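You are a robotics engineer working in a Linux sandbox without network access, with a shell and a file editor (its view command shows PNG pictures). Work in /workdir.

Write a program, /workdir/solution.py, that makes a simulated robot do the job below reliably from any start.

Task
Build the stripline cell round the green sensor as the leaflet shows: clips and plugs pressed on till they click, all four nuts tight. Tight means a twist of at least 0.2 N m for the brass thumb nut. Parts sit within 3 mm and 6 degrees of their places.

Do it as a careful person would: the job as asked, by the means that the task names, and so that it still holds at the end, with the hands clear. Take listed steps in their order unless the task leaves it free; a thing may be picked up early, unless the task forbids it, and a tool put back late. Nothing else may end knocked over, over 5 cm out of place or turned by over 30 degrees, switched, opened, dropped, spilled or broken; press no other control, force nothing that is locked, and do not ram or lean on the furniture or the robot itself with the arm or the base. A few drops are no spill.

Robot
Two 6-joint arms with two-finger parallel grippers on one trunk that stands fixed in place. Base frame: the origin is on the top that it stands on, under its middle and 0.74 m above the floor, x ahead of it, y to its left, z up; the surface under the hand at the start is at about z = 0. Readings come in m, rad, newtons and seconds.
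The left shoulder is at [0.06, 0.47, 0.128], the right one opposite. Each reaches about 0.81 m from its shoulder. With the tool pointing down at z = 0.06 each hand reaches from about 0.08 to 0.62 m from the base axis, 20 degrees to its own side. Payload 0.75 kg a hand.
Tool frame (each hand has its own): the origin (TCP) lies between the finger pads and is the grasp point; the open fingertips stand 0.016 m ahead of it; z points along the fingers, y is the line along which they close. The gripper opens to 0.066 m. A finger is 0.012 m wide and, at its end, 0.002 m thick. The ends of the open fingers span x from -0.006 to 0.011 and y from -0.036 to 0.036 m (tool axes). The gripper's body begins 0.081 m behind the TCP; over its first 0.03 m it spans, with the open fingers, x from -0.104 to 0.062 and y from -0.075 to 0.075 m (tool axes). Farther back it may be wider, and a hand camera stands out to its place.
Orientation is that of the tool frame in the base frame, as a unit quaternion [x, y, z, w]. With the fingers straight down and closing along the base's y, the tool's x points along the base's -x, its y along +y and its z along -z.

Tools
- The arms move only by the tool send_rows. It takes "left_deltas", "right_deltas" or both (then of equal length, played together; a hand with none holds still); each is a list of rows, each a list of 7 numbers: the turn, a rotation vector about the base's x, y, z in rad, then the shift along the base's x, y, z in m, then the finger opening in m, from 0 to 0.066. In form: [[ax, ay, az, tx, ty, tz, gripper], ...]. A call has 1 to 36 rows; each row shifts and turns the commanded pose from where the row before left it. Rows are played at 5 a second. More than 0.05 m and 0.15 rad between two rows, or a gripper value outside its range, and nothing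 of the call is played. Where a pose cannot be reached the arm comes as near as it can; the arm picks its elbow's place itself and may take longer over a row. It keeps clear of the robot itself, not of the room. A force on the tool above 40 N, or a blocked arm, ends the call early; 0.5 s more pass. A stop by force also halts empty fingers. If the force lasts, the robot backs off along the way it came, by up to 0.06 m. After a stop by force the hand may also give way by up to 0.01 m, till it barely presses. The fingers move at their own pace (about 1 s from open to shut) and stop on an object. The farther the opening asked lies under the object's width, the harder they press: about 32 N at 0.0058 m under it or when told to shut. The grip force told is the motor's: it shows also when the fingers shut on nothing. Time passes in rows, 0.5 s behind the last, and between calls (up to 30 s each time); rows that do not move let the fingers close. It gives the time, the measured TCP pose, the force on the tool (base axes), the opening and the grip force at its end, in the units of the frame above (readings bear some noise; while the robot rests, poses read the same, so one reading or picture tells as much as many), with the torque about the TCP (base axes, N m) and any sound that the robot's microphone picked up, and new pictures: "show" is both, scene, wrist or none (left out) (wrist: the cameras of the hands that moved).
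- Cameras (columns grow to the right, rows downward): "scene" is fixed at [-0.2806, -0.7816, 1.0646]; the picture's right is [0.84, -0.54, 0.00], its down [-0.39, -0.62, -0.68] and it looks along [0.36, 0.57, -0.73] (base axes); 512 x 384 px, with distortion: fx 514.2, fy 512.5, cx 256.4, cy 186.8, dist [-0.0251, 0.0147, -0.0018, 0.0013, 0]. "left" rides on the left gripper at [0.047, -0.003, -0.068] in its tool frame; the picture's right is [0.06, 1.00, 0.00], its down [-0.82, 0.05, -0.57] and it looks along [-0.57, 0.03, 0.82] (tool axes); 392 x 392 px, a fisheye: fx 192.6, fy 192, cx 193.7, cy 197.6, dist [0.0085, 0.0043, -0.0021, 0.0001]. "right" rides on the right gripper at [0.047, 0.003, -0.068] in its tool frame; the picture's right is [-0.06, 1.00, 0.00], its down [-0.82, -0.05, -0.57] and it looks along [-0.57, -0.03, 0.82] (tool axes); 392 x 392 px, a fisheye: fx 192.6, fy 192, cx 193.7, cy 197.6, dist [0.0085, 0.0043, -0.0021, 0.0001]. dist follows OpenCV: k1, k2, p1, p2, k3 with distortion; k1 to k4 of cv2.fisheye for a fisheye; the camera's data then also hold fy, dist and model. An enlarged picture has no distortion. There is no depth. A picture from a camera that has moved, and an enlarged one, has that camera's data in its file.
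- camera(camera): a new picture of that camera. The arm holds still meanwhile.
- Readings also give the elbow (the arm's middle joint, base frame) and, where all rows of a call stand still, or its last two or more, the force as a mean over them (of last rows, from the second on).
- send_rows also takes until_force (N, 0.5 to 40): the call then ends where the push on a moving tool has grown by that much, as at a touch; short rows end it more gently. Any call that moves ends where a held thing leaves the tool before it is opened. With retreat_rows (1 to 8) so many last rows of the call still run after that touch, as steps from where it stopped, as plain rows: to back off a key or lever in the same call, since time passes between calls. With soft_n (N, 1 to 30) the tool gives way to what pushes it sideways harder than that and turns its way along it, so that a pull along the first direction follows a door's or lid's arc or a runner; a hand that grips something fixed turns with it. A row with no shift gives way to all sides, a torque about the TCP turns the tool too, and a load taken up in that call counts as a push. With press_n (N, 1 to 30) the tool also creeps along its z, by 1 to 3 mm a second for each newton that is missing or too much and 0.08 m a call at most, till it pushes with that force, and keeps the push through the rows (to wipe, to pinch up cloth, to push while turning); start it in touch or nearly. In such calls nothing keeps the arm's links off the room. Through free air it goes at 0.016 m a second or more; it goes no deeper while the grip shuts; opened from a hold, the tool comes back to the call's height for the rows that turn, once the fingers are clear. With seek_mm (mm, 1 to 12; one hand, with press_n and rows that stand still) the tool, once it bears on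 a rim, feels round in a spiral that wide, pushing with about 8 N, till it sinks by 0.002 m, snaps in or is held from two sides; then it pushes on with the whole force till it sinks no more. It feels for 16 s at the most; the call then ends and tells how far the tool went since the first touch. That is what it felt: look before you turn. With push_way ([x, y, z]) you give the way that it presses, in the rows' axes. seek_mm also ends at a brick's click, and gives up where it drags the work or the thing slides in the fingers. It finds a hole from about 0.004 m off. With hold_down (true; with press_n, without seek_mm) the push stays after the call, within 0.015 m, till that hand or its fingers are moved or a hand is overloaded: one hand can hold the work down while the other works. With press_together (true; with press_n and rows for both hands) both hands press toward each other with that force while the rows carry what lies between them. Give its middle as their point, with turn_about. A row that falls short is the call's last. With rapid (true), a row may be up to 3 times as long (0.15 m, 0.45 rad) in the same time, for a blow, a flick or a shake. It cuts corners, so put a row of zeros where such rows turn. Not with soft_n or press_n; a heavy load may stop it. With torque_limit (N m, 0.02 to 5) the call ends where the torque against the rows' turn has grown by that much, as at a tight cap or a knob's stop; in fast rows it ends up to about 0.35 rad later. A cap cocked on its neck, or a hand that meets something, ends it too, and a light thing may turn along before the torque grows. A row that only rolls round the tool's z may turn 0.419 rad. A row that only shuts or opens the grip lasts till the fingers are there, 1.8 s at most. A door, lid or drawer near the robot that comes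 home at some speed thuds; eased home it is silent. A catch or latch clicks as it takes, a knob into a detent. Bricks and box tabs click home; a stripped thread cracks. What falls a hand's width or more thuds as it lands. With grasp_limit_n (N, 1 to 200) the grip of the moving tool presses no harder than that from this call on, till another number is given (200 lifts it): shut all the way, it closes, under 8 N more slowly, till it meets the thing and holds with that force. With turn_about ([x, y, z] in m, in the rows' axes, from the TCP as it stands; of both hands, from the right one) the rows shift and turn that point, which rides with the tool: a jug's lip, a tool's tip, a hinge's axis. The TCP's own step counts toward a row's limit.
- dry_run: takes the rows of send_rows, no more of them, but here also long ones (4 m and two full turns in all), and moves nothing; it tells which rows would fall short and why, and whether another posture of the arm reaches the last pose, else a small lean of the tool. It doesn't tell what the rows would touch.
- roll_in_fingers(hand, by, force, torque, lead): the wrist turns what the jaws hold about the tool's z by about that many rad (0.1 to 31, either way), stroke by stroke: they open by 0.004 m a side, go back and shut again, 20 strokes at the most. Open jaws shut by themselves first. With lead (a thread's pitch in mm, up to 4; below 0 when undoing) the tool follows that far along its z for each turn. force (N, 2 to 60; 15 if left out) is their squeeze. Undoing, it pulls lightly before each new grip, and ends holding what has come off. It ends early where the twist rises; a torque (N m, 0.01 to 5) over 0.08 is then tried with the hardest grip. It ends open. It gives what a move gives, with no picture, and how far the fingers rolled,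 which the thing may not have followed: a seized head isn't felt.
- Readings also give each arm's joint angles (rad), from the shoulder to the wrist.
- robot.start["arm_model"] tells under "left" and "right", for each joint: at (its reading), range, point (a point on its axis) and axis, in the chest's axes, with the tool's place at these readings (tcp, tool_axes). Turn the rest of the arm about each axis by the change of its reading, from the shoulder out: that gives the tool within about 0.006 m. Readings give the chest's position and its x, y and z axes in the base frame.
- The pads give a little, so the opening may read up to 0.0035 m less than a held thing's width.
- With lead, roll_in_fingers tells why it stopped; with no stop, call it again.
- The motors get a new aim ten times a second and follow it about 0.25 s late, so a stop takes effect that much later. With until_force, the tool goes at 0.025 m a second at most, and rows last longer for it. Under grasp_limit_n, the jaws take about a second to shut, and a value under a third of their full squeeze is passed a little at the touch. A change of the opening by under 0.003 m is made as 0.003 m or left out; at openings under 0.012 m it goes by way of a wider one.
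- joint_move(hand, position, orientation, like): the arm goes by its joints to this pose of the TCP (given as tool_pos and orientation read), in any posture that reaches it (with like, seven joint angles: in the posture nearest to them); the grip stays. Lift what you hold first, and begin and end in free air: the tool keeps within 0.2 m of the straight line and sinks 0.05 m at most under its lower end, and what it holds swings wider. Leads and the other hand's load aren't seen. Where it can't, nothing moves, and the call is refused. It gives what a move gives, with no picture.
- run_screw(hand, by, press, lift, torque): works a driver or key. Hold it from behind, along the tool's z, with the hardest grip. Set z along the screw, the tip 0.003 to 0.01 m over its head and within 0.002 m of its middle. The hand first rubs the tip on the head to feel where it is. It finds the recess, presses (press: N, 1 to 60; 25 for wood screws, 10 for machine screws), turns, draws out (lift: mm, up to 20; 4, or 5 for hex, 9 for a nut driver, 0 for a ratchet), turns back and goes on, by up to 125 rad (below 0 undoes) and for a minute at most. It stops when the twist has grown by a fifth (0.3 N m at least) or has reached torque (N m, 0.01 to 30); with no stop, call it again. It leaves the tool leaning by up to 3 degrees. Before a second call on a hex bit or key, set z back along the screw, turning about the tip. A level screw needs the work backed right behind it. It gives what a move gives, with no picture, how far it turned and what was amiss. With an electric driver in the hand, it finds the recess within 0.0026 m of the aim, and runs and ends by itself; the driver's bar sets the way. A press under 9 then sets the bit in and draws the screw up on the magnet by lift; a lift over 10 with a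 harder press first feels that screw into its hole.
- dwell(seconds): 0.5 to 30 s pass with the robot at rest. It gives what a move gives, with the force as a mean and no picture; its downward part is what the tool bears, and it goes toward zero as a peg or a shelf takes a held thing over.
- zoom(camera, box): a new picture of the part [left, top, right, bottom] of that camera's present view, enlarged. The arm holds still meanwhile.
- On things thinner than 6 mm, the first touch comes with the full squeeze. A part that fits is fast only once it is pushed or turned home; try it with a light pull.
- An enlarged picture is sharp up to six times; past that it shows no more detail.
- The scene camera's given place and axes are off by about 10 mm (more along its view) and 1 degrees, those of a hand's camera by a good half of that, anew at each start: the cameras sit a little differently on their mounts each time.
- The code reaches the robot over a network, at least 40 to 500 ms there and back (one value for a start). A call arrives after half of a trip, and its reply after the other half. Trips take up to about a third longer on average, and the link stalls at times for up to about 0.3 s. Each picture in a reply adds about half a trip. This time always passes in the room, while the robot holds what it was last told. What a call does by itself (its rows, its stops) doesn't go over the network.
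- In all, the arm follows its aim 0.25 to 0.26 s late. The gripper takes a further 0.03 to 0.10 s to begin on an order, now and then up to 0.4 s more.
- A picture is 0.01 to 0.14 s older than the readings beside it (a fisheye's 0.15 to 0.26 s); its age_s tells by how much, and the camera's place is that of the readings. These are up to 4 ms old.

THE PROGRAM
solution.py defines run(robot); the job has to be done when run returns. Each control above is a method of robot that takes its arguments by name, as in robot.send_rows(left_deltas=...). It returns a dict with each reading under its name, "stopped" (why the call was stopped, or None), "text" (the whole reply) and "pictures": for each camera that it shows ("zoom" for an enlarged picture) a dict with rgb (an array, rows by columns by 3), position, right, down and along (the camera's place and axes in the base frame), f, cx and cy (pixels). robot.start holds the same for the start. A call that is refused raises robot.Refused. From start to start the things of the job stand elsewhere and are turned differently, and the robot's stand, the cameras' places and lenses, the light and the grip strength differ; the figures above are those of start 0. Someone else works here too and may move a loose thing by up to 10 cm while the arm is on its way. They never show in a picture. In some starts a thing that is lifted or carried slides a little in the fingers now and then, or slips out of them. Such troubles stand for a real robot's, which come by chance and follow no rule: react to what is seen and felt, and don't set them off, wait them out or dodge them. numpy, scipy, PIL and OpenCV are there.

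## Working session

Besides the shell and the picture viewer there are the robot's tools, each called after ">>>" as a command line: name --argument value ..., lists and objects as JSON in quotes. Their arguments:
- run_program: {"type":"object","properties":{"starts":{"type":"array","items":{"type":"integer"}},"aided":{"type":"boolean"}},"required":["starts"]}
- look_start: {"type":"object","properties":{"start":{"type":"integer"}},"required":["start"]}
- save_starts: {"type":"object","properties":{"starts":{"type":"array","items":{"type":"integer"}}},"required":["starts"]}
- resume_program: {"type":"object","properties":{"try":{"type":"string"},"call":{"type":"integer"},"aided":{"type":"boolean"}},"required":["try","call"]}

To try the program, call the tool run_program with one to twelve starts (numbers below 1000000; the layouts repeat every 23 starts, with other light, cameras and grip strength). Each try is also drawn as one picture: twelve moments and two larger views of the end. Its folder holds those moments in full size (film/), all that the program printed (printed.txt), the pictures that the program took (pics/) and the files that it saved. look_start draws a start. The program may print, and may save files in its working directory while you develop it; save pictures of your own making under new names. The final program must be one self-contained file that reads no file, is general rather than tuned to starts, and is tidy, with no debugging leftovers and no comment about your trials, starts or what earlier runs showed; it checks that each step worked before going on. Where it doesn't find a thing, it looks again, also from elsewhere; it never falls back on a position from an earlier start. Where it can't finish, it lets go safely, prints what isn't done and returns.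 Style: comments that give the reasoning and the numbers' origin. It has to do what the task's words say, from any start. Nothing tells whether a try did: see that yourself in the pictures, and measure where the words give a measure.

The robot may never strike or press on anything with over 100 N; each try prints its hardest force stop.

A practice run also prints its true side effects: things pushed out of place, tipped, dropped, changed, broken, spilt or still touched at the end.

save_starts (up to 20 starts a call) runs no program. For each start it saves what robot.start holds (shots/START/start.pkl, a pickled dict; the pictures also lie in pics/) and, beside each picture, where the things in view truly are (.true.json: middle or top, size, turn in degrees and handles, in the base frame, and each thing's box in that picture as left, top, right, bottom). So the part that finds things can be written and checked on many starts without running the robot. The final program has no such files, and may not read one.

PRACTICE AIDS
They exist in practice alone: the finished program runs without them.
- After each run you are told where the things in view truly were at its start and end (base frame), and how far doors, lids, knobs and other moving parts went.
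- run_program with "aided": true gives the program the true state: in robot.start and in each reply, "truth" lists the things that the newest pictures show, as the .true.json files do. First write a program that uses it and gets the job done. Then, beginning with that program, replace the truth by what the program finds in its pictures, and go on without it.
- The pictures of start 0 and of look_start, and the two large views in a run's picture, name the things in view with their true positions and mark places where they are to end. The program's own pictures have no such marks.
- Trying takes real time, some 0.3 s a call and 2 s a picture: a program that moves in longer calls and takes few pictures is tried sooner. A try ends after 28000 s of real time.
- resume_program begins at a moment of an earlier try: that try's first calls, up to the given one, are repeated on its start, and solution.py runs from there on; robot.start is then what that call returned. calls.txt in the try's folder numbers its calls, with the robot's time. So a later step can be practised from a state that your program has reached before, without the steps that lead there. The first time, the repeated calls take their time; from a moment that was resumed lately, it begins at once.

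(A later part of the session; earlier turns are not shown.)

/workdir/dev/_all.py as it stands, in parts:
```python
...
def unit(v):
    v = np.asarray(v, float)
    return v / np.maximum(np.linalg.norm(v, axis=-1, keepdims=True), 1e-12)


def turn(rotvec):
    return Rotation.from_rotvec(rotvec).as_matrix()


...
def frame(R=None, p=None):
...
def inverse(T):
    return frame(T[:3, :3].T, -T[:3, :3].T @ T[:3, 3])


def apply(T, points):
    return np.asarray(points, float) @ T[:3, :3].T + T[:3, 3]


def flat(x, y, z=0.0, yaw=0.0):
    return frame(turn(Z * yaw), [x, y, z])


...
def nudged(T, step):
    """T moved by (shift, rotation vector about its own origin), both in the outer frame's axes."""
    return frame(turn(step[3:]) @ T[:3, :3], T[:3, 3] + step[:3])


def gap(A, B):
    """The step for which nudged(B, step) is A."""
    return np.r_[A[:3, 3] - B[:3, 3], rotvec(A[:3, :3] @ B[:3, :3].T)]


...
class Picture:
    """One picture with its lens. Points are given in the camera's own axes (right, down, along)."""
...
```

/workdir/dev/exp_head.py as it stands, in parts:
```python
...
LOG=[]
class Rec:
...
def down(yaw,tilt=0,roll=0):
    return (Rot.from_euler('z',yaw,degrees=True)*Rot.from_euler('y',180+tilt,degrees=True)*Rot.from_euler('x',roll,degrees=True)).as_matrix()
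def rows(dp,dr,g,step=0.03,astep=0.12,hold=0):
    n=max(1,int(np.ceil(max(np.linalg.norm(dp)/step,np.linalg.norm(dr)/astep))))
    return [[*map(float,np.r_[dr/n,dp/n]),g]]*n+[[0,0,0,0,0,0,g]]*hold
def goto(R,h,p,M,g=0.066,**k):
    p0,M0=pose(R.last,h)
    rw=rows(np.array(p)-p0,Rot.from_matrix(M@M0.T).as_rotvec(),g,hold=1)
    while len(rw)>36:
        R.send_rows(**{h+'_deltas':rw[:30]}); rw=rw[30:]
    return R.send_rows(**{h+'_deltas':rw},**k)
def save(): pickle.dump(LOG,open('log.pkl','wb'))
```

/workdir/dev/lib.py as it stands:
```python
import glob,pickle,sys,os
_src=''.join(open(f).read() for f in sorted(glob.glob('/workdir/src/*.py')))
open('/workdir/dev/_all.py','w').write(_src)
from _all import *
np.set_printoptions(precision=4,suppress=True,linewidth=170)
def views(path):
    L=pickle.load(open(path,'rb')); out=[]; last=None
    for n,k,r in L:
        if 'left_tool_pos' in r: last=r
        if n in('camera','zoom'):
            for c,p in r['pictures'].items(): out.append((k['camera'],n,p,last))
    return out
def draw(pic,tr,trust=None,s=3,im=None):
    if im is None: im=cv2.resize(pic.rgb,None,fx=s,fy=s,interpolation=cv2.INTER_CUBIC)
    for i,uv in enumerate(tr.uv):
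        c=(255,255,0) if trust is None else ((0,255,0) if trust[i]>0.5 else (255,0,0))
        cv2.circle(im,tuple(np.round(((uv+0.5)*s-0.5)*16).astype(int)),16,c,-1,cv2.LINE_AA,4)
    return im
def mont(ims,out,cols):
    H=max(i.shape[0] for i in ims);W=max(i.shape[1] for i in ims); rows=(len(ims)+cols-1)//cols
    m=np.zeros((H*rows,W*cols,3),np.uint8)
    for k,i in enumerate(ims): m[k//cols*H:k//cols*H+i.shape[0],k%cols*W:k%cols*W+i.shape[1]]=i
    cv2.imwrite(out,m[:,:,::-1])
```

```bash
cd /workdir/dev; cat > kin1.py <<'E'
from lib import *
from scipy.optimize import least_squares
L=pickle.load(open('../runs/005_start1/log.pkl','rb')); S=L[0][2]
V=[v for v in views('../runs/005_start1/log.pkl') if v[1]=='camera']
D,cams,use=pickle.load(open('../tmp/cams.pkl','rb'))
J=[0,1,3,4,5,6]
class K:
    def __init__(s,h):
        m=S['arm_model'][h]; o=np.array(S['chest position']); o=np.array([0,0,0.128])
        s.q0=np.array(m['at'])[J]; s.pt=np.array(m['point'])[J]+o; s.ax=unit(np.array(m['axis'])[J])
        u,_,vt=np.linalg.svd(np.array(m['tool_axes']).T); s.T0=frame(u@vt,np.array(m['tcp'])+o)
    def fk(s,q):
        T=np.eye(4); P=[];A=[]
        for p,a,d in zip(s.pt,s.ax,q-s.q0):
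            P.append(apply(T,p));A.append(T[:3,:3]@a); R=turn(a*d); T=T@frame(R,p-R@p)
        return T@s.T0,np.array(P),np.array(A)
def tool(r,h): return frame(Rotation.from_quat(r[h+'_orientation']).as_matrix(),r[h+'_tool_pos'])
data={}
for h in('left','right'):
    k=K(h); rows=[]
    for (hh,n,p,r),cam in zip(V,cams):
        if hh!=h: continue
        q=np.array(r[h+'_joint angles'])[J]; T=tool(r,h); told=Picture(p).told
        rows.append((q,T,told,cam,r))
    e=np.array([gap(k.fk(q)[0],T) for q,T,*_ in rows]); print(h,'fk-read',e.mean(0),e.std(0))
    m=np.array([gap(inverse(T)@told,inverse(rows[0][1])@rows[0][2]) for q,T,told,*_ in rows]); print('mount scatter',m.std(0)); print(inverse(rows[0][1])@rows[0][2])
    M=inverse(rows[0][1])@rows[0][2]
    for q,T,told,cam,r in rows:
        g=gap(cam@inverse(M),told@inverse(M)); Rt=T[:3,:3]
        print(q.round(2),'world',(g[:3]*1000).round(1),np.degrees(g[3:]).round(1),'tool',np.degrees(Rt.T@g[3:]).round(1))
    data[h]=(k,rows,M)
pickle.dump({h:(v[1],v[2]) for h,v in data.items()},open('../tmp/kin.pkl','wb'))
E
python3 kin1.py
```

```text
left fk-read [ 0.      0.      0.0001 -0.0001  0.0001 -0.    ] [0.0003 0.0002 0.0003 0.0014 0.0009 0.001 ]
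mount scatter [0.0002 0.0002 0.0001 0.001  0.0011 0.0007]
[[ 0.0601 -0.8152 -0.5761  0.0474]
 [ 0.9982  0.0498  0.0337 -0.0027]
 [ 0.0012 -0.5771  0.8167 -0.0689]
 [ 0.      0.      0.      1.    ]]
[1.06 0.23 1.36 0.   1.56 1.06] world [ 23.8   2.6 -10.1] [-0.5  6.3 -0. ] tool [0.5 6.3 0. ]
[0.86 0.42 1.32 0.37 1.51 0.27] world [22.3 -5.  -2.2] [-2.5  5.5 -0.4] tool [4.9 3.5 0.3]
[0.84 0.03 1.75 0.16 1.18 2.31] world [19.6 -3.5 -9.9] [-2.1  6.1  0.4] tool [-5.7  2.5 -1.8]
[0.86 0.48 1.07 0.36 1.51 0.49] world [23.1 -3.1 -4.2] [-2.1  5.3 -1.3] tool [3.8 4.5 0.1]
[ 1.05  0.23  1.58  0.1   1.33 -0.31] world [22.6 -4.1 -8.5] [-1.   5.9  0.9] tool [ 6.   0.3 -1.1]
[0.83 0.19 1.48 0.42 1.36 1.22] world [22.2 -4.4 -4.1] [-2.5  5.6 -1. ] tool [-0.4  6.2 -0.6]
[0.88 0.19 1.61 0.24 1.14 1.56] world [22.7 -3.3 -8. ] [-1.9  5.9  0.3] tool [-2.5  5.4 -1.9]
[ 0.81 -0.06  1.77  0.24  1.33  0.6 ] world [23.3 -6.5 -8.6] [-2.4  5.8 -0.1] tool [ 3.3  5.2 -1. ]
[0.92 0.16 1.62 0.23 1.15 2.21] world [20.1 -2.6 -8.1] [-1.8  6.   0.2] tool [-5.2  3.  -1.9]
[ 0.99 -0.26  2.04  0.22  1.04  0.65] world [ 24.6  -5.8 -10.8] [-1.3  5.5  0.4] tool [ 2.5  4.5 -2.4]
[ 1.15  0.3   1.38 -0.03  1.41  2.17] world [21.6  4.9 -9.9] [-0.1  6.4  0.7] tool [-5.4  3.3 -0.9]
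[0.97 0.37 1.39 0.33 1.44 0.99] world [22.3 -1.7 -3.9] [-1.6  6.  -0.2] tool [ 1.2  6.1 -0.2]
[ 1.    0.04  1.76  0.02  1.5  -0.39] world [ 20.   -4.2 -10.9] [-1.4  6.   1.1] tool [ 6.2 -0.3 -0.2]
[0.69 0.09 1.72 0.42 1.55 0.48] world [22.  -8.1 -3. ] [-3.5  5.4 -0. ] tool [4.3 4.8 0.5]
[0.72 0.42 1.2  0.39 1.62 0.69] world [21.7 -3.8 -3.1] [-3.1  5.2 -1.1] tool [2.9 5.3 0.9]
[0.84 0.11 1.63 0.31 1.47 1.23] world [20.4 -3.4 -4.8] [-2.4  5.8 -0.2] tool [-0.3  6.3 -0. ]
[0.4  0.04 2.05 0.96 1.04 1.15] world [ 30.3 -15.5   2.5] [-5.6  3.1  0.3] tool [-0.2  6.1 -1.8]
[ 0.92 -0.22  1.95  0.18  1.27  1.21] world [ 21.1  -3.4 -11.2] [-1.8  5.8  0.1] tool [-0.1  6.  -1.2]
[0.6  0.23 1.59 0.43 1.53 0.64] world [21.9 -8.4 -2.4] [-4.   4.9 -0.1] tool [3.3 5.4 0.5]
[ 1.07 -0.22  2.03  0.13  1.    0.52] world [ 25.8  -4.9 -11.9] [-0.7  5.6  0.9] tool [ 2.8  4.1 -2.8]
[ 0.8   0.07  1.66  0.33  1.14 -0.81] world [ 23.5 -10.7  -5.8] [-2.8  5.1 -0. ] tool [ 4.9 -2.6 -2. ]
[1.04 0.15 1.48 0.06 1.45 1.1 ] world [23.3  1.8 -9.9] [-0.7  6.2 -0. ] tool [ 0.4  6.2 -0.5]
[0.88 0.49 1.18 0.21 1.5  0.11] world [22.6 -3.5 -5.8] [-2.1  5.6 -0.3] tool [5.4 2.7 0. ]
[ 1.45  0.22  1.87 -0.51  0.97  1.55] world [ 36.9  10.2 -14.1] [2.1 4.4 4.2] tool [-3.   4.7 -3.4]
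right fk-read [ 0.     -0.0001 -0.0001 -0.0002 -0.0001 -0.    ] [0.0002 0.0002 0.0004 0.0011 0.0011 0.0009]
mount scatter [0.0002 0.0002 0.0002 0.0007 0.001  0.0007]
[[-0.0604 -0.8162 -0.5746  0.0471]
 [ 0.9982 -0.0491 -0.0351  0.0028]
 [ 0.0004 -0.5757  0.8177 -0.0689]
 [ 0.      0.      0.      1.    ]]
[ 1.06  0.22  1.39 -0.01  1.54  1.06] world [ 26.5 -12.5 -15.6] [-2.6 -4.1  0.1] tool [ 2.6 -4.1 -0.1]
[0.72 0.23 1.57 0.46 1.3  0.65] world [ 20.  -12.9 -22.7] [-3.9 -3.1  0.7] tool [ 3.9 -3.  -0.9]
[0.8  0.23 1.53 0.29 1.13 0.39] world [ 24.1 -10.6 -19.4] [-3.3 -3.6  0.4] tool [ 4.1 -2.  -1.6]
[0.8  0.14 1.73 0.28 1.46 0.36] world [ 24.5 -14.3 -20.2] [-3.5 -3.6  1.1] tool [ 4.7 -2.  -0.1]
[1.11 0.24 1.55 0.2  1.48 0.53] world [ 28.4 -11.2 -20. ] [-2.5 -4.4  0.8] tool [ 4.5 -2.4 -0.1]
[0.88 0.48 1.04 0.22 1.53 1.33] world [ 20.9 -12.8 -20.4] [-3.6 -3.5 -0.3] tool [ 1.7 -4.7 -0.1]
[ 0.65 -0.02  1.79  0.45  1.41  1.22] world [ 16.9 -14.7 -22. ] [-4.2 -2.5  0.8] tool [ 2.  -4.5 -0.4]
[0.84 0.26 1.47 0.12 1.34 0.31] world [ 26.7 -11.7 -16.8] [-3.  -4.   0.4] tool [ 4.5 -1.9 -0.8]
[ 0.79  0.16  1.54  0.09  1.38 -0.84] world [ 26.8  -4.6 -16.5] [-2.5 -3.5  0.4] tool [ 3.3  2.6 -0.7]
[0.89 0.29 1.48 0.18 1.16 0.65] world [ 25.  -11.2 -18.3] [-3.2 -3.8  0.5] tool [ 3.8 -2.9 -1.5]
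[0.87 0.06 1.71 0.16 1.47 0.57] world [ 26.6 -13.3 -17.6] [-3.4 -3.8  0.6] tool [ 4.3 -2.7 -0.1]
[0.98 0.6  0.81 0.26 1.92 0.96] world [ 23.  -12.1 -20.7] [-3.1 -4.  -0.6] tool [ 3.1 -3.8  1.7]
[0.77 0.21 1.59 0.22 1.16 1.78] world [ 16.4 -12.8 -18.8] [-3.5 -2.7  0.8] tool [-0.5 -4.3 -1.5]
[0.75 0.13 1.58 0.46 1.43 1.12] world [ 18.3 -12.8 -22.8] [-4.1 -3.   0.5] tool [ 2.6 -4.4 -0.3]
[1.1  0.24 1.52 0.09 1.46 0.28] world [ 29.9  -9.5 -18. ] [-2.2 -4.4  0.8] tool [ 4.7 -1.4 -0.4]
[0.8  0.15 1.58 0.29 1.14 0.44] world [ 24.5 -10.3 -19.5] [-3.3 -3.5  0.3] tool [ 4.  -2.1 -1.6]
[1.19 0.17 1.48 0.07 1.28 0.72] world [ 29.1  -7.8 -18.1] [-2.  -4.4  0.1] tool [ 3.7 -3.  -1.1]
[0.84 0.36 1.28 0.39 1.55 0.83] world [ 21.5 -12.7 -22.5] [-3.7 -3.7  0.1] tool [ 3.6 -3.7  0.3]
[ 1.08  0.26  1.53  0.11  1.61 -0.03] world [ 29.4  -9.1 -18.7] [-2.2 -4.3  0.9] tool [ 4.9 -0.   0.4]
[ 0.79 -0.18  1.95  0.41  1.31  0.66] world [ 23.9 -12.6 -22.5] [-3.6 -3.2  0.5] tool [ 3.8 -2.9 -0.8]
[ 0.8   0.06  1.8   0.11  1.25 -0.39] world [ 28.1  -7.9 -16.5] [-2.7 -3.5  1. ] tool [ 4.2  1.2 -1.2]
[0.7  0.08 1.73 0.27 1.09 0.68] world [ 22.4 -12.6 -19.4] [-3.6 -3.2  0.7] tool [ 3.3 -3.  -1.9]
[0.73 0.   1.76 0.29 1.17 1.27] world [ 19.2 -13.3 -20. ] [-3.9 -2.9  0.6] tool [ 1.6 -4.4 -1.5]
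```

```bash
cd /workdir/dev; cat > kin2.py <<'E'
import io,contextlib
with contextlib.redirect_stdout(io.StringIO()): from kin1 import *
def ikfine(k,q,T):
    q0=q.copy()
    def f(q): g=gap(k.fk(q)[0],T); return np.r_[g[:3]/0.00006,g[3:]/0.0007,(q-q0)/0.0005]
    return least_squares(f,q).x
def grav(k,q):
    T,P,A=k.fk(q)
    # rough masses: upper arm, forearm, hand
    ms=[(0.8,(P[1]+P[2])/2,1),(0.7,(P[2]+P[4])/2,2),(0.9,P[4]+0.45*(T[:3,3]-P[4]),5)]
    return np.array([sum(np.cross(c-P[j],-Z*9.81*m)@A[j] for m,c,last in ms if last>=j) for j in range(6)])
Q={h:[ikfine(data[h][0],q,T) for q,T,*_ in data[h][1]] for h in data}
G={h:[grav(data[h][0],q) for q in Q[h]] for h in data}
def fric(k,q,r,h):
    T,P,A=k.fk(q); F=np.array(r[h+'_wrist_force']); Tq=np.array(r[h+'_wrist_torque'])
    return np.array([A[j]@(np.cross(T[:3,3]-P[j],F)+Tq) for j in range(6)])
Fr={h:[fric(data[h][0],q,row[4],h) for q,row in zip(Q[h],data[h][1])] for h in data}
def model(x,opt,show=False):
    res=[]; W=flat(x[0],x[1],0,x[2]); 
    for a,h in enumerate(data):
        k,rows,M=data[h]; y=x[3+a*36:39+a*36]
        E=[]
        for q,g,fr,(q_,T,told,cam,r) in zip(Q[h],G[h],Fr[h],rows):
            qq=q+y[:6]+y[12:18]*g*('g' in opt)+y[18:24]*fr*('f' in opt)+y[30:36]*(q-k.q0)*('s' in opt)
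            C=k.fk(qq)[0]@nudged(M,y[6:12])
            if 'b' in opt: C=frame(turn(y[27:30]),y[24:27])@C
            e=gap(C,W@cam); 
            # error of a point 0.2 m down the optical axis' foot, the well-observed quantity
            tip=cam[:3,3]-Z*0.07; e2=e[:3]+np.cross(e[3:],-Z*0.07)
            E.append(np.r_[e2,e[3:]])
        E=np.array(E); res.append((E/np.r_[[0.0005]*3,[0.003]*3]).ravel())
        res.append(y/np.r_[[0.1]*6,[0.004]*3,[0.01]*3,[0.05]*6,[0.02]*6,[0.005]*3,[0.01]*3,[0.02]*6])
        if show:
            print(' ',h,'rms mm',(E[:,:3].std(0)*1000).round(2),'deg',np.degrees(E[:,3:].std(0)).round(2),'max',(abs(E[:,:3]).max(0)*1000).round(1))
            print('   off',np.degrees(y[:6]).round(2),'mount',(y[6:9]*1000).round(1),np.degrees(y[9:12]).round(2),'sag',np.degrees(y[12:18]).round(2),'fr',np.degrees(y[18:24]).round(2), 'b',y[24:30].round(4),'s',y[30:].round(3))
    if show: print('  plate',apply(W,[0.305,-0.03,0]),np.degrees(x[2]-0.01))
    return np.concatenate(res)
if __name__=='__main__':
    print(np.mean(G['left'],0),np.std(G['left'],0),np.std(Fr['left'],0))
    for opt in('','g','gf','gb','gfbs'):
        s=least_squares(model,np.zeros(75),args=(opt,),loss='soft_l1',max_nfev=12); print(opt); model(s.x,opt,True)
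E
time python3 kin2.py
```

```text
[ 0.      5.6584  3.6351 -0.1668  0.0256  0.0001] [0.     1.1111 0.1555 0.1509 0.1212 0.0001] [0.5302 0.6882 2.3418 0.1944 1.4796 0.0766]

  left rms mm [2.72 3.78 3.43] deg [1.39 0.68 1.03] max [ 9.5 10.   6.7]
   off [-0.24  0.08  0.01  0.26  0.02 -0.05] mount [-3.7  1.3  4.9] [0.12 0.18 0.05] sag [-0.  0.  0. -0.  0.  0.] fr [ 0.  0.  0. -0. -0.  0.] b [-0. -0.  0. -0.  0. -0.] s [ 0.  0.  0. -0.  0. -0.]
  right rms mm [1.27 1.84 1.6 ] deg [0.56 0.36 0.34] max [3.7 3.9 3.7]
   off [-0.06  0.43  0.34 -0.58  0.04 -0.2 ] mount [-4.4 -8.4 13.9] [ 0.28 -0.14 -0.18] sag [0. 0. 0. 0. 0. 0.] fr [0. 0. 0. 0. 0. 0.] b [0. 0. 0. 0. 0. 0.] s [0. 0. 0. 0. 0. 0.]
  plate [ 0.284  -0.0253  0.    ] -0.5315415875025712
g
  left rms mm [1.05 1.67 1.33] deg [1.11 0.82 0.69] max [4.  4.  3.2]
   off [-1.45  0.36  0.01  3.89  1.19 -0.22] mount [-5.4  2.2  6.9] [0.63 1.85 0.2 ] sag [ 0.   -0.1   0.19 -0.8  -0.1  -0.  ] fr [-0.  0.  0.  0. -0.  0.] b [ 0. -0. -0. -0. -0. -0.] s [ 0.  0. -0.  0.  0.  0.]
  right rms mm [1.   0.55 1.07] deg [0.62 0.43 0.23] max [1.9 1.1 3.5]
   off [ 1.35  0.08  0.1  -3.38 -0.9  -0.  ] mount [-1.8 -4.1 13.5] [ 1.55 -1.2   0.01] sag [-0.   -0.05  0.23  0.75  0.15 -0.  ] fr [0. 0. 0. 0. 0. 0.] b [0. 0. 0. 0. 0. 0.] s [0. 0. 0. 0. 0. 0.]
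  plate [ 0.2809 -0.0242  0.    ] 0.6477678705538553
gf
  left rms mm [1.08 1.53 1.36] deg [1.11 0.86 0.69] max [3.9 3.9 3.4]
   off [-1.39  0.26  0.01  3.79  1.18 -0.21] mount [-5.5  1.8  7.8] [0.63 1.84 0.19] sag [ 0.   -0.07  0.15 -0.81 -0.1  -0.  ] fr [-0.13  0.03 -0.03  0.05  0.23 -0.  ] b [ 0. -0. -0. -0.  0.  0.] s [ 0. -0. -0. -0.  0. -0.]
  right rms mm [1.04 0.69 1.29] deg [0.62 0.43 0.26] max [2.1 2.  4.5]
   off [ 1.24  0.07  0.12 -3.38 -0.78 -0.02] mount [-2.1 -4.2 14.5] [ 1.56 -1.21 -0.  ] sag [-0.   -0.1   0.26  0.73  0.08 -0.  ] fr [ 0.17 -0.1   0.08 -0.2  -0.08  0.01] b [0. 0. 0. 0. 0. 0.] s [0. 0. 0. 0. 0. 0.]
  plate [ 0.2813 -0.0254  0.    ] 0.5822621030971393
gb
  left rms mm [2.51 3.42 2.78] deg [1.3  0.65 0.97] max [8.8 8.5 7.6]
   off [-0.1   0.04  0.02  0.74  0.16 -0.03] mount [-2.1  0.5  4.2] [0.19 0.33 0.03] sag [ 0.   -0.09  0.12 -0.15 -0.02 -0.  ] fr [ 0.  0.  0.  0. -0. -0.] b [ 0.0086 -0.0013 -0.0005 -0.0064  0.0091 -0.0025] s [-0.  0. -0. -0. -0.  0.]
  right rms mm [0.91 1.01 1.53] deg [0.53 0.26 0.31] max [1.9 2.5 3.6]
   off [ 0.01  0.08  0.07 -0.9  -0.05 -0.16] mount [-3.6 -6.6  6. ] [ 0.47 -0.32 -0.15] sag [-0.    0.11  0.2   0.15 -0.01 -0.  ] fr [ 0.  0.  0. -0. -0.  0.] b [ 0.0059 -0.0018 -0.0065 -0.006  -0.0073  0.0028] s [0. 0. 0. 0. 0. 0.]
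  plate [ 0.2901 -0.0269  0.    ] -0.5909153123337022
gfbs
  left rms mm [2.79 4.09 3.21] deg [1.43 0.68 1.03] max [10.4 11.   6.6]
   off [-0.11  0.03 -0.01  0.19  0.01 -0.02] mount [-2.1  0.3  2.9] [0.08 0.11 0.02] sag [ 0.    0.   -0.04 -0.04 -0.01 -0.  ] fr [ 0.01  0.01 -0.02  0.    0.05 -0.  ] b [ 0.007   0.0002 -0.0016 -0.0026  0.0037 -0.0014] s [-0.    -0.001 -0.     0.001  0.     0.001]
  right rms mm [1.57 0.86 3.3 ] deg [0.77 0.37 0.34] max [3.2 2.3 7.2]
   off [-0.04  0.06  0.03 -0.34  0.   -0.12] mount [-3.2 -6.8  2.4] [ 0.18 -0.1  -0.11] sag [-0.    0.31  0.11  0.06 -0.01 -0.  ] fr [-0.02  0.04 -0.01 -0.   -0.01 -0.  ] b [ 0.0063 -0.0032 -0.003  -0.0015 -0.0012  0.0021] s [-0.001  0.     0.    -0.001  0.     0.   ]
  plate [ 0.2916 -0.0271  0.    ] -0.6129814836003828
real	0m32.148s
user	0m34.042s
sys	0m0.197s
```

```bash
cd /workdir/dev; sed -i "s/loss='soft_l1',max_nfev=12/method='lm',max_nfev=600/" kin2.py; time python3 kin2.py
```

```text
[ 0.      5.6584  3.6351 -0.1668  0.0256  0.0001] [0.     1.1111 0.1555 0.1509 0.1212 0.0001] [0.5302 0.6882 2.3418 0.1944 1.4796 0.0766]

  left rms mm [0.72 0.87 1.04] deg [0.19 0.16 0.22] max [1.5 3.  2.2]
   off [-2.64 -0.27  0.03  5.66  2.66 -1.49] mount [-4.   1.9 13.6] [-0.29  0.3  -0.01] sag [0. 0. 0. 0. 0. 0.] fr [0. 0. 0. 0. 0. 0.] b [0. 0. 0. 0. 0. 0.] s [0. 0. 0. 0. 0. 0.]
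  right rms mm [0.62 0.54 0.66] deg [0.13 0.13 0.1 ] max [1.2 1.2 1.3]
   off [ 1.9   0.5   0.65 -4.38 -1.1   0.53] mount [-2.6 -5.2  9.2] [ 0.5  -0.45  0.09] sag [0. 0. 0. 0. 0. 0.] fr [0. 0. 0. 0. 0. 0.] b [0. 0. 0. 0. 0. 0.] s [0. 0. 0. 0. 0. 0.]
  plate [ 0.2818 -0.0226  0.    ] 0.712682625861926
g
  left rms mm [0.75 0.64 0.93] deg [0.2  0.21 0.18] max [1.7 2.  2. ]
   off [-2.63  0.19 -1.33  5.76  2.77 -1.48] mount [-4.1  1.9 13.8] [-0.25  0.28 -0.01] sag [ 0.   -0.06  0.33  0.62 -0.5  -0.09] fr [0. 0. 0. 0. 0. 0.] b [0. 0. 0. 0. 0. 0.] s [0. 0. 0. 0. 0. 0.]
  right rms mm [0.62 0.52 0.64] deg [0.15 0.13 0.09] max [1.2 1.1 1.5]
   off [ 1.86  0.44  1.04 -4.35 -1.03  0.51] mount [-2.5 -5.3  9.6] [ 0.49 -0.44  0.09] sag [ 0.    0.   -0.11  0.24  0.41 -0.02] fr [0. 0. 0. 0. 0. 0.] b [0. 0. 0. 0. 0. 0.] s [0. 0. 0. 0. 0. 0.]
  plate [ 0.2819 -0.023   0.    ] 0.7025242338928833
gf
  left rms mm [0.69 0.65 0.87] deg [0.2  0.21 0.19] max [1.4 2.1 2. ]
   off [-2.62  0.29 -0.87  5.76  2.74 -1.48] mount [-4.   1.9 13.8] [-0.26  0.28 -0.01] sag [ 0.   -0.08  0.21  0.61 -0.29 -0.09] fr [ 0.01  0.04  0.    0.03  0.05 -0.11] b [0. 0. 0. 0. 0. 0.] s [0. 0. 0. 0. 0. 0.]
  right rms mm [0.58 0.43 0.59] deg [0.14 0.13 0.1 ] max [1.2 0.8 1.2]
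   off [ 1.88  0.61  1.5  -4.39 -1.1   0.53] mount [-2.6 -5.2  9.3] [ 0.46 -0.43  0.09] sag [ 0.   -0.03 -0.22  0.2   0.37 -0.02] fr [ 0.04 -0.01  0.03  0.11  0.01  0.31] b [0. 0. 0. 0. 0. 0.] s [0. 0. 0. 0. 0. 0.]
  plate [ 0.2819 -0.0231  0.    ] 0.7044428287168338
gb
  left rms mm [0.44 0.36 0.45] deg [0.1  0.09 0.06] max [1.1 0.8 1.1]
   off [-2.17 -0.52 -0.05  5.18  3.46 -1.09] mount [-3.3  1.3 10.6] [-0.37  0.06 -0.01] sag [ 0.   -0.01 -0.1  -0.13 -0.31 -0.  ] fr [0. 0. 0. 0. 0. 0.] b [ 0.0001 -0.0006 -0.0038 -0.0088  0.0088 -0.    ] s [0. 0. 0. 0. 0. 0.]
  right rms mm [0.37 0.33 0.3 ] deg [0.08 0.09 0.05] max [0.9 0.9 0.8]
   off [ 1.63  0.08  0.89 -3.83 -0.33  0.61] mount [-2.6 -5.1  6.2] [ 0.42 -0.47  0.09] sag [ 0.   -0.   -0.17 -0.36 -0.02 -0.01] fr [0. 0. 0. 0. 0. 0.] b [-0.0001  0.0006 -0.012  -0.009  -0.0085  0.    ] s [0. 0. 0. 0. 0. 0.]
  plate [ 0.2804 -0.0215  0.    ] 0.3818521399536506
gfbs
  left rms mm [0.33 0.25 0.37] deg [0.07 0.09 0.06] max [0.9 0.5 0.9]
   off [-2.33 -0.3   1.44  5.24  3.11 -1.16] mount [-3.1  1.3  9.3] [-0.38  0.07 -0.01] sag [ 0.   -0.07 -0.25  0.24 -0.4  -0.01] fr [ 0.05  0.01  0.    0.08  0.02 -0.01] b [ 0.0001 -0.0016 -0.0042 -0.0106  0.0071 -0.0003] s [-0.001  0.001 -0.009  0.002 -0.007 -0.001]
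  right rms mm [0.17 0.23 0.25] deg [0.07 0.08 0.05] max [0.3 0.5 0.7]
   off [ 1.76  1.57  0.63 -3.86 -0.86  0.52] mount [-2.5 -5.   5.9] [ 0.44 -0.42  0.09] sag [ 0.   -0.24 -0.01 -0.16 -0.41 -0.  ] fr [ 0.04 -0.01  0.01  0.07 -0.02  0.06] b [-0.0001  0.0016 -0.0087 -0.0062 -0.0088  0.0003] s [-0.006  0.012 -0.009 -0.002 -0.003 -0.   ]
  plate [ 0.2804 -0.0203  0.    ] 0.4870715209146684
real	0m25.614s
user	0m24.649s
sys	0m0.147s
```

```bash
cd /workdir/dev; cat > ctl1.py <<'E'
import io,contextlib
with contextlib.redirect_stdout(io.StringIO()): from kin2 import *
L=pickle.load(open('../runs/004_start1/log.pkl','rb'))
h='left'; k=K(h)
cmd=tool(L[0][2],h)
for n,kw,r in L[1:]:
    if n!='send_rows': continue
    for row in kw['left_deltas']: cmd=nudged(cmd,np.r_[row[3:6],row[:3]])
    T=tool(r,h); q=ikfine(k,np.array(r[h+'_joint angles'])[J],T)
    qc=least_squares(lambda x:gap(k.fk(x)[0],cmd),q).x
    tau=fric(k,q,r,h)
    print((np.sum(kw['left_deltas'],0)[3:6]*1000).round(0),'err mm',(gap(cmd,T)[:3]*1000).round(1),'dq mrad',((qc-q)*1000).round(0),'tau',tau.round(2))
E
python3 ctl1.py
```

```text
[-37. 101. -49.] err mm [ 1.3  0.1 -0.9] dq mrad [-2. -1.  5. -2. -9.  1.] tau [ 0.31  0.11 -2.53  0.16 -1.86  0.11]
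[0. 0. 0.] err mm [ 1.3  0.  -0.9] dq mrad [-2. -1.  5. -2. -9.  1.] tau [ 0.32 -0.13 -2.95  0.11 -2.02  0.07]
[0. 0. 0.] err mm [ 1.3 -0.1 -0.9] dq mrad [-2. -1.  4. -2. -9.  1.] tau [ 0.47 -0.09 -2.3   0.23 -1.57  0.08]
[0. 0. 0.] err mm [ 1.3 -0.2 -0.9] dq mrad [-2. -1.  4. -2. -9.  1.] tau [ 0.21  0.12 -2.67  0.04 -1.97  0.05]
[1. 0. 0.] err mm [ 2.1 -0.4 -1. ] dq mrad [-4.  1.  2. -1. -9.  0.] tau [ 0.19  0.27 -1.14  0.06 -1.02  0.09]
[1. 0. 0.] err mm [ 1.8 -0.9 -1. ] dq mrad [-2.  2. -0. -1. -8.  2.] tau [ 0.2  -0.21 -1.4   0.09 -0.85  0.1 ]
[1. 0. 0.] err mm [ 2.3 -1.3 -1.1] dq mrad [-3.  4. -2. -1. -7. -0.] tau [ 0.41 -0.17 -1.81  0.19 -1.15  0.11]
[1. 0. 0.] err mm [ 2.  -2.1 -1.3] dq mrad [-1.  6. -5. -1. -7.  1.] tau [-0.02  0.24 -0.81 -0.04 -0.69  0.06]
[1. 0. 0.] err mm [ 2.3 -2.5 -1.2] dq mrad [-1.  8. -7. -1. -6.  3.] tau [ 0.19  0.57  0.39  0.09 -0.05  0.09]
[1. 0. 0.] err mm [ 3.  -2.6 -1.3] dq mrad [-3. 10. -9. -1. -5.  1.] tau [ 0.16  0.8   0.55  0.05 -0.04  0.08]
[1. 0. 0.] err mm [ 3.8 -2.8 -1.4] dq mrad [ -4.  12. -12.  -1.  -5.  -1.] tau [-0.03  1.41  2.19 -0.05  0.79  0.08]
[-1.  0.  0.] err mm [ 2.5 -2.8 -1.6] dq mrad [-2. 10. -9. -1. -6.  3.] tau [-0.15  0.21  0.7  -0.11  0.49  0.06]
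[-1.  0.  0.] err mm [ 1.4 -2.7 -1.7] dq mrad [ 1.  9. -7. -1. -6.  5.] tau [0.16 0.91 0.7  0.01 0.01 0.02]
[-1.  0.  0.] err mm [ 0.4 -2.5 -1.7] dq mrad [ 3.  7. -4. -1. -6.  7.] tau [ 0.37  0.03 -0.67  0.09 -0.42 -0.07]
[-1.  0.  0.] err mm [-0.7 -2.4 -1.7] dq mrad [ 5.  5. -2. -1. -7.  9.] tau [-0.01  0.13 -1.54 -0.11 -1.13 -0.07]
[-1.  0.  0.] err mm [-1.6 -2.5 -1.7] dq mrad [ 7.  4. -0. -1. -6. 11.] tau [-0.02  0.03 -1.34 -0.12 -0.91 -0.08]
[-1.  0.  0.] err mm [-2.5 -2.3 -1.7] dq mrad [ 9.  3.  2. -2. -6. 11.] tau [-0.09 -0.44 -2.08 -0.14 -1.2  -0.06]
[-1.  0.  0.] err mm [-2.4 -1.6 -1.7] dq mrad [ 8.  1.  4. -3. -7. 11.] tau [-0.32 -0.24 -2.46 -0.25 -1.6  -0.08]
[0. 1. 0.] err mm [-1.4 -2.3  0.1] dq mrad [ 7.  0. -1. -2. -5. 10.] tau [-0.12  0.08 -2.44 -0.15 -1.74 -0.07]
[0. 1. 0.] err mm [-1.2 -1.7 -0.1] dq mrad [ 6. -1.  1. -2. -6.  9.] tau [-0.29 -0.24 -3.08 -0.26 -2.07 -0.09]
[0. 1. 0.] err mm [-0.6 -1.9 -0.2] dq mrad [ 4.  0.  0. -2. -7.  6.] tau [-0.02 -0.03 -2.13 -0.1  -1.47 -0.02]
[0. 1. 0.] err mm [-0.1 -1.6 -0.3] dq mrad [ 3.  0.  1. -2. -8.  5.] tau [-0.24 -0.24 -2.83 -0.22 -1.86 -0.02]
[0. 1. 0.] err mm [ 0.1 -0.8 -0.5] dq mrad [ 2. -2.  4. -2. -9.  4.] tau [-0.07  0.06 -2.78 -0.07 -1.99  0.03]
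[0. 1. 0.] err mm [ 0.6 -1.   0. ] dq mrad [ 1. -1.  1. -2. -7.  3.] tau [ 0.19 -0.37 -2.93  0.09 -1.83  0.06]
[0. 1. 0.] err mm [ 1.  -0.7 -0.6] dq mrad [-0.  1.  1. -2. -7.  2.] tau [ 0.53 -0.19 -2.88  0.24 -1.91  0.05]
[ 0. -1.  0.] err mm [ 1.  -1.8 -0.6] dq mrad [ 1.  4. -3. -2. -6.  3.] tau [-0.01  0.09 -1.31 -0.05 -0.97  0.03]
[ 0. -1.  0.] err mm [ 0.9 -2.8 -0.6] dq mrad [ 2.  7. -7. -2. -5.  4.] tau [-0.04  0.76  0.28 -0.07 -0.2  -0.03]
[ 0. -1.  0.] err mm [ 0.9 -3.8 -0.7] dq mrad [  3.  10. -11.  -2.  -4.   5.] tau [-0.07  0.75  1.08 -0.08  0.33  0.  ]
[ 0. -1.  0.] err mm [ 0.8 -4.7 -1.1] dq mrad [  4.  13. -14.  -2.  -4.   6.] tau [-0.38  1.35  2.38 -0.26  0.97 -0.04]
[ 0. -1.  0.] err mm [ 0.5 -4.9 -2.9] dq mrad [  6.  16. -12.  -3.  -5.   9.] tau [-0.25  0.91  2.57 -0.17  1.34 -0.06]
[ 0. -1.  0.] err mm [ 0.5 -5.7 -3. ] dq mrad [  6.  19. -16.  -3.  -4.   8.] tau [-0.24  0.74  2.3  -0.25  1.24 -0.14]
[ 0. -1.  0.] err mm [ 0.7 -5.7 -4.4] dq mrad [  6.  22. -16.  -3.  -3.   8.] tau [-0.38  0.85  2.88 -0.28  1.56 -0.11]
[0. 0. 1.] err mm [ 0.4 -4.8 -3.5] dq mrad [  6.  19. -14.  -3.  -2.   8.] tau [-0.13  1.04  3.04 -0.12  1.6  -0.05]
[0. 0. 1.] err mm [ 0.6 -5.2 -2.6] dq mrad [  6.  18. -15.  -2.  -2.   8.] tau [-0.25  0.7   2.7  -0.23  1.52 -0.06]
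[0. 0. 1.] err mm [ 0.4 -5.4 -2.8] dq mrad [  6.  18. -15.  -2.  -3.   8.] tau [-0.26  1.13  2.54 -0.23  1.18 -0.09]
[0. 0. 1.] err mm [ 0.5 -5.  -2.5] dq mrad [  6.  16. -14.  -2.  -3.   8.] tau [-0.    0.71  2.37 -0.06  1.29 -0.04]
[0. 0. 1.] err mm [ 0.7 -5.3 -1.8] dq mrad [  6.  16. -16.  -3.  -3.   8.] tau [-0.28  0.8   2.24 -0.19  1.13 -0.07]
[0. 0. 1.] err mm [ 0.3 -4.7 -2.7] dq mrad [  6.  15. -12.  -3.  -5.   8.] tau [-0.12  1.05  2.56 -0.13  1.23 -0.07]
[0. 0. 1.] err mm [ 0.5 -4.9 -2.1] dq mrad [  6.  15. -13.  -2.  -4.   8.] tau [-0.24  1.03  2.6  -0.19  1.3  -0.08]
[ 0.  0. -1.] err mm [ 0.5 -4.8 -3.2] dq mrad [  6.  15. -11.  -3.  -7.   8.] tau [ 0.    0.58  1.89 -0.07  1.1  -0.09]
[ 0.  0. -1.] err mm [ 0.5 -4.5 -4.5] dq mrad [ 5. 16. -8. -2. -8.  8.] tau [-0.28  0.11  1.48 -0.19  1.12 -0.01]
[ 0.  0. -1.] err mm [ 0.2 -3.8 -5.5] dq mrad [ 5. 17. -5. -2. -8.  8.] tau [-0.21 -0.21  0.76 -0.16  0.74 -0.07]
[ 0.  0. -1.] err mm [-0.2 -3.3 -6.5] dq mrad [ 5. 18. -3. -3. -8.  8.] tau [-0.01 -0.35 -0.02 -0.03  0.24 -0.01]
[ 0.  0. -1.] err mm [-0.5 -2.3 -7.1] dq mrad [ 5. 18. -1. -2. -5.  8.] tau [ 0.16 -0.97 -1.63  0.03 -0.62 -0.07]
[ 0.  0. -1.] err mm [-0.5 -2.  -7.4] dq mrad [ 5. 18. -1. -3. -4.  8.] tau [ 0.02 -0.64 -1.1  -0.07 -0.4  -0.06]
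[ 0.  0. -1.] err mm [-0.7 -2.1 -7.7] dq mrad [ 5. 19.  0. -3. -5.  8.] tau [-0.18 -0.55 -1.41 -0.13 -0.68 -0.07]
[ 49.  48. -68.] err mm [ 2.  -2.8 -7.5] dq mrad [  4.  28. -13.  -8.  -2.   7.] tau [ 0.12 -0.9  -0.08  0.16  0.32  0.08]
[ 3. -1.  0.] err mm [ 4.3 -3.7 -6. ] dq mrad [  2.  31. -23. -10.   4.   3.] tau [0.07 0.18 1.55 0.19 0.91 0.08]
[ 2. -1.  2.] err mm [ 5.5 -4.3 -4.7] dq mrad [  1.  28. -24. -13.  -1.   3.] tau [0.45 0.85 3.07 0.33 1.64 0.11]
[ 1. -1.  1.] err mm [ 4.7 -5.3 -3.7] dq mrad [  2.  25. -24.  -7.  -2.   7.] tau [-0.08  0.85  1.73  0.07  0.83  0.07]
[-1. -1.  1.] err mm [ 3.4 -5.5 -2.6] dq mrad [  2.  22. -22.  -1.  -2.  11.] tau [ 0.44  0.6   1.96  0.04  1.14 -0.12]
```

```bash
cd /workdir; cat > src/50_kin.py <<'E'


JOINTS = [0, 1, 3, 4, 5, 6]                              # the third of the seven readings is no joint


class Chain:
    """The arm as its motors know it, built from robot.start["arm_model"]."""

    def __init__(self, model, chest):
        self.home = np.array(model["at"])[JOINTS]
        self.limits = np.array(model["range"])[JOINTS]
        self.points = np.array(model["point"])[JOINTS] + chest
        self.axes = unit(np.array(model["axis"])[JOINTS])
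        u, _, vt = np.linalg.svd(np.array(model["tool_axes"]).T)
        self.tool = frame(u @ vt, np.array(model["tcp"]) + chest)
        self._cross = [np.cross(np.eye(3), a) for a in self.axes]

    def links(self, q):
        """The tool's pose, and a point on and the direction of each joint's axis."""
        R, p, points, axes = np.eye(3), np.zeros(3), [], []
        for point, axis, K, angle in zip(self.points, self.axes, self._cross, q - self.home):
            points.append(R @ point + p)
            axes.append(R @ axis)
            R = R @ (np.eye(3) + np.sin(angle) * K + (1 - np.cos(angle)) * K @ K)
            p = points[-1] - R @ point
        return frame(R, p) @ self.tool, np.array(points), np.array(axes)

    def pose(self, q):
        return self.links(q)[0]

    def jacobian(self, q):
        T, points, axes = self.links(q)
        return T, np.c_[np.cross(axes, T[:3, 3] - points), axes].T

    def polish(self, T, q, rounds=4):
        """Joint angles for a pose that lies close to that of q."""
        for _ in range(rounds):
            now, J = self.jacobian(q)
            q = q + np.linalg.solve(J.T @ J + 1e-5 * np.eye(6), J.T @ gap(T, now))
        return q
E
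cat > dev/e3.py <<'E'
def run(robot):
    R=Rec(robot); S=robot.start
    H=('left','right'); ch={h:Chain(S['arm_model'][h],np.array([0,0,0.128])) for h in H}
    goto(R,'left',[0.3,0.12,0.16],down(0)); goto(R,'right',[0.3,-0.25,0.14],down(0))
    q={h:np.array(R.last[h+'_joint angles'])[JOINTS] for h in H}
    def step(dq):
        kw={}
        for h in H:
            g=gap(ch[h].pose(q[h]+dq),ch[h].pose(q[h])); q[h]=q[h]+dq
            kw[h+'_deltas']=[[*map(float,np.r_[g[3:],g[:3]]),0.066]]
        R.send_rows(**kw); LOG[-1][1]['dq']=dq
    for j in range(6):
        e=np.eye(6)[j]
        step(-0.04*e); step(0.04*e)
        for i in range(6): step(-0.005*e)
        for i in range(6): step(0.005*e)
        for i in range(2): step(0*e)
    goto(R,'left',[0.3,0.0,0.14],down(0,-10))
    for w in (0.066,0.044,0.022,0.008):
        R.send_rows(left_deltas=[[0,0,0,0,0,0,w]]*4,right_deltas=[[0,0,0,0,0,0,w]]*4)
        for h in H:
            R.camera(camera=h); R.zoom(camera=h,box=[96,140,296,340])
    save()
E
cat src/10* src/50* dev/exp_head.py dev/e3.py > solution.py
cat > dev/ctl2.py <<'E'
from lib import *
from scipy.optimize import least_squares
def tool(r,h): return frame(Rotation.from_quat(r[h+'_orientation']).as_matrix(),r[h+'_tool_pos'])
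def ikfine(k,q,T):
    def f(x): g=gap(k.pose(x),T); return np.r_[g[:3]/0.00008,g[3:]/0.0007,(x-q)/0.0005]
    return least_squares(f,q).x
if __name__=='__main__':
  for d in sys.argv[1:]:
    L=pickle.load(open(d+'/log.pkl','rb'))
    for h in('left','right'):
        k=Chain(L[0][2]['arm_model'][h],np.array([0,0,0.128]))
        st=[(kw['dq'],ikfine(k,np.array(r[h+'_joint angles'])[JOINTS],tool(r,h))) for n,kw,r in L if 'dq' in kw]
        for j in range(6):
            s=st[j*16:(j+1)*16]; qs=np.array([x[1] for x in s]); qs-=qs[1]
            print(h[0],j,(qs[:,j]*1000).round(1),'others',(np.abs(np.delete(qs,j,1)).max()*1000).round(1))
E
```

```text
(no output)
```

>>> run_program --starts '[1,3]'

```text
start 1: the program ran to its end; ended at 91 s after 119 calls; force stops 0; side effects: none; picture: runs/006_start1/film.png
truly, at the start (base frame, m): pillar middle [0.386, 0.239, 0.044], turned 175.0 degrees; pillar middle [0.382, 0.187, 0.044], turned 175.0 degrees; pillar middle [0.334, 0.243, 0.044], turned 175.0 degrees; pillar middle [0.33, 0.191, 0.044], turned 175.0 degrees; white insulator middle [0.521, 0.109, 0.017], turned 115.0 degrees; white insulator middle [0.342, 0.344, 0.017], turned 37.0 degrees; green sensor middle [0.067, -0.294, 0.009], turned -16.0 degrees; copper strip middle [0.457, 0.115, 0.013], turned -90.0 degrees; cell roof middle [0.469, -0.118, 0.026], turned -87.0 degrees; brass thumb nut middle [0.412, -0.262, 0.009], turned -84.0 degrees; brass thumb nut middle [0.347, -0.357, 0.009], turned -26.0 degrees; brass thumb nut middle [0.227, -0.226, 0.017], turned 180.0 degrees; brass thumb nut middle [0.479, -0.298, 0.009], turned -114.0 degrees; contact clip middle [0.255, 0.304, 0.008], turned 100.0 degrees;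 contact clip middle [0.167, 0.324, 0.008], turned 15.0 degrees; blue attenuator middle [0.252, -0.276, 0.033], turned 53.0 degrees
truly, at the end (base frame, m): pillar middle [0.386, 0.239, 0.044], turned 175.0 degrees; pillar middle [0.382, 0.187, 0.044], turned 175.0 degrees; pillar middle [0.334, 0.243, 0.044], turned 175.0 degrees; pillar middle [0.33, 0.191, 0.044], turned 175.0 degrees; white insulator middle [0.521, 0.109, 0.017], turned 115.0 degrees; white insulator middle [0.342, 0.344, 0.017], turned 37.0 degrees; green sensor middle [0.067, -0.294, 0.009], turned -16.0 degrees; copper strip middle [0.457, 0.115, 0.013], turned -90.0 degrees; cell roof middle [0.469, -0.118, 0.026], turned -87.0 degrees; brass thumb nut middle [0.412, -0.262, 0.009], turned -84.0 degrees; brass thumb nut middle [0.347, -0.357, 0.009], turned -26.0 degrees; brass thumb nut middle [0.227, -0.226, 0.017], turned 180.0 degrees; brass thumb nut middle [0.479, -0.298, 0.009], turned -114.0 degrees; contact clip middle [0.255, 0.304, 0.008], turned 100.0 degrees; blue attenuator middle [0.252, -0.276, 0.033], turned 53.0 degrees; red load middle [0.186, -0.344, 0.009], turned -143.0 degrees

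start 3: the program ran to its end; ended at 105 s after 119 calls; force stops 0; side effects: none; picture: runs/006_start3/film.png
truly, at the start (base frame, m): pillar middle [0.39, 0.248, 0.044], turned 176.0 degrees; pillar middle [0.386, 0.196, 0.044], turned 176.0 degrees; pillar middle [0.338, 0.252, 0.044], turned 176.0 degrees; pillar middle [0.334, 0.2, 0.044], turned 176.0 degrees; white insulator middle [0.061, 0.158, 0.017], turned -33.0 degrees; white insulator middle [0.201, 0.326, 0.017], turned 30.0 degrees; green sensor middle [0.263, -0.404, 0.009], turned 0.0 degrees; copper strip middle [0.492, 0.129, 0.013], turned -102.0 degrees; cell roof middle [0.475, -0.109, 0.026], turned -92.0 degrees; brass thumb nut middle [0.431, -0.315, 0.009], turned 41.0 degrees; brass thumb nut middle [0.247, -0.25, 0.017], turned -19.0 degrees; brass thumb nut middle [0.426, -0.37, 0.009], turned -89.0 degrees; brass thumb nut middle [0.139, -0.191, 0.009], turned -165.0 degrees; contact clip middle [0.106, 0.243, 0.008], turned -86.0 degrees; contact clip middle [0.434, 0.338, 0.008], turned 78.0 degrees; blue attenuator middle [0.067, -0.234, 0.009], turned 36.0 degrees
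truly, at the end (base frame, m): pillar middle [0.39, 0.248, 0.044], turned 176.0 degrees; pillar middle [0.386, 0.196, 0.044], turned 176.0 degrees; pillar middle [0.338, 0.252, 0.044], turned 176.0 degrees; pillar middle [0.334, 0.2, 0.044], turned 176.0 degrees; white insulator middle [0.061, 0.158, 0.017], turned -33.0 degrees; green sensor middle [0.263, -0.404, 0.009], turned 0.0 degrees; copper strip middle [0.492, 0.129, 0.013], turned -102.0 degrees; cell roof middle [0.475, -0.109, 0.026], turned -92.0 degrees; brass thumb nut middle [0.431, -0.315, 0.009], turned 41.0 degrees; brass thumb nut middle [0.247, -0.25, 0.017], turned -19.0 degrees; brass thumb nut middle [0.426, -0.37, 0.009], turned -89.0 degrees; brass thumb nut middle [0.139, -0.191, 0.009], turned -165.0 degrees; contact clip middle [0.106, 0.243, 0.008], turned -86.0 degrees; contact clip middle [0.434, 0.338, 0.008], turned 78.0 degrees; blue attenuator middle [0.067, -0.234, 0.009], turned 36.0 degrees; red load middle [0.12, -0.274, 0.009], turned -84.0 degrees
```

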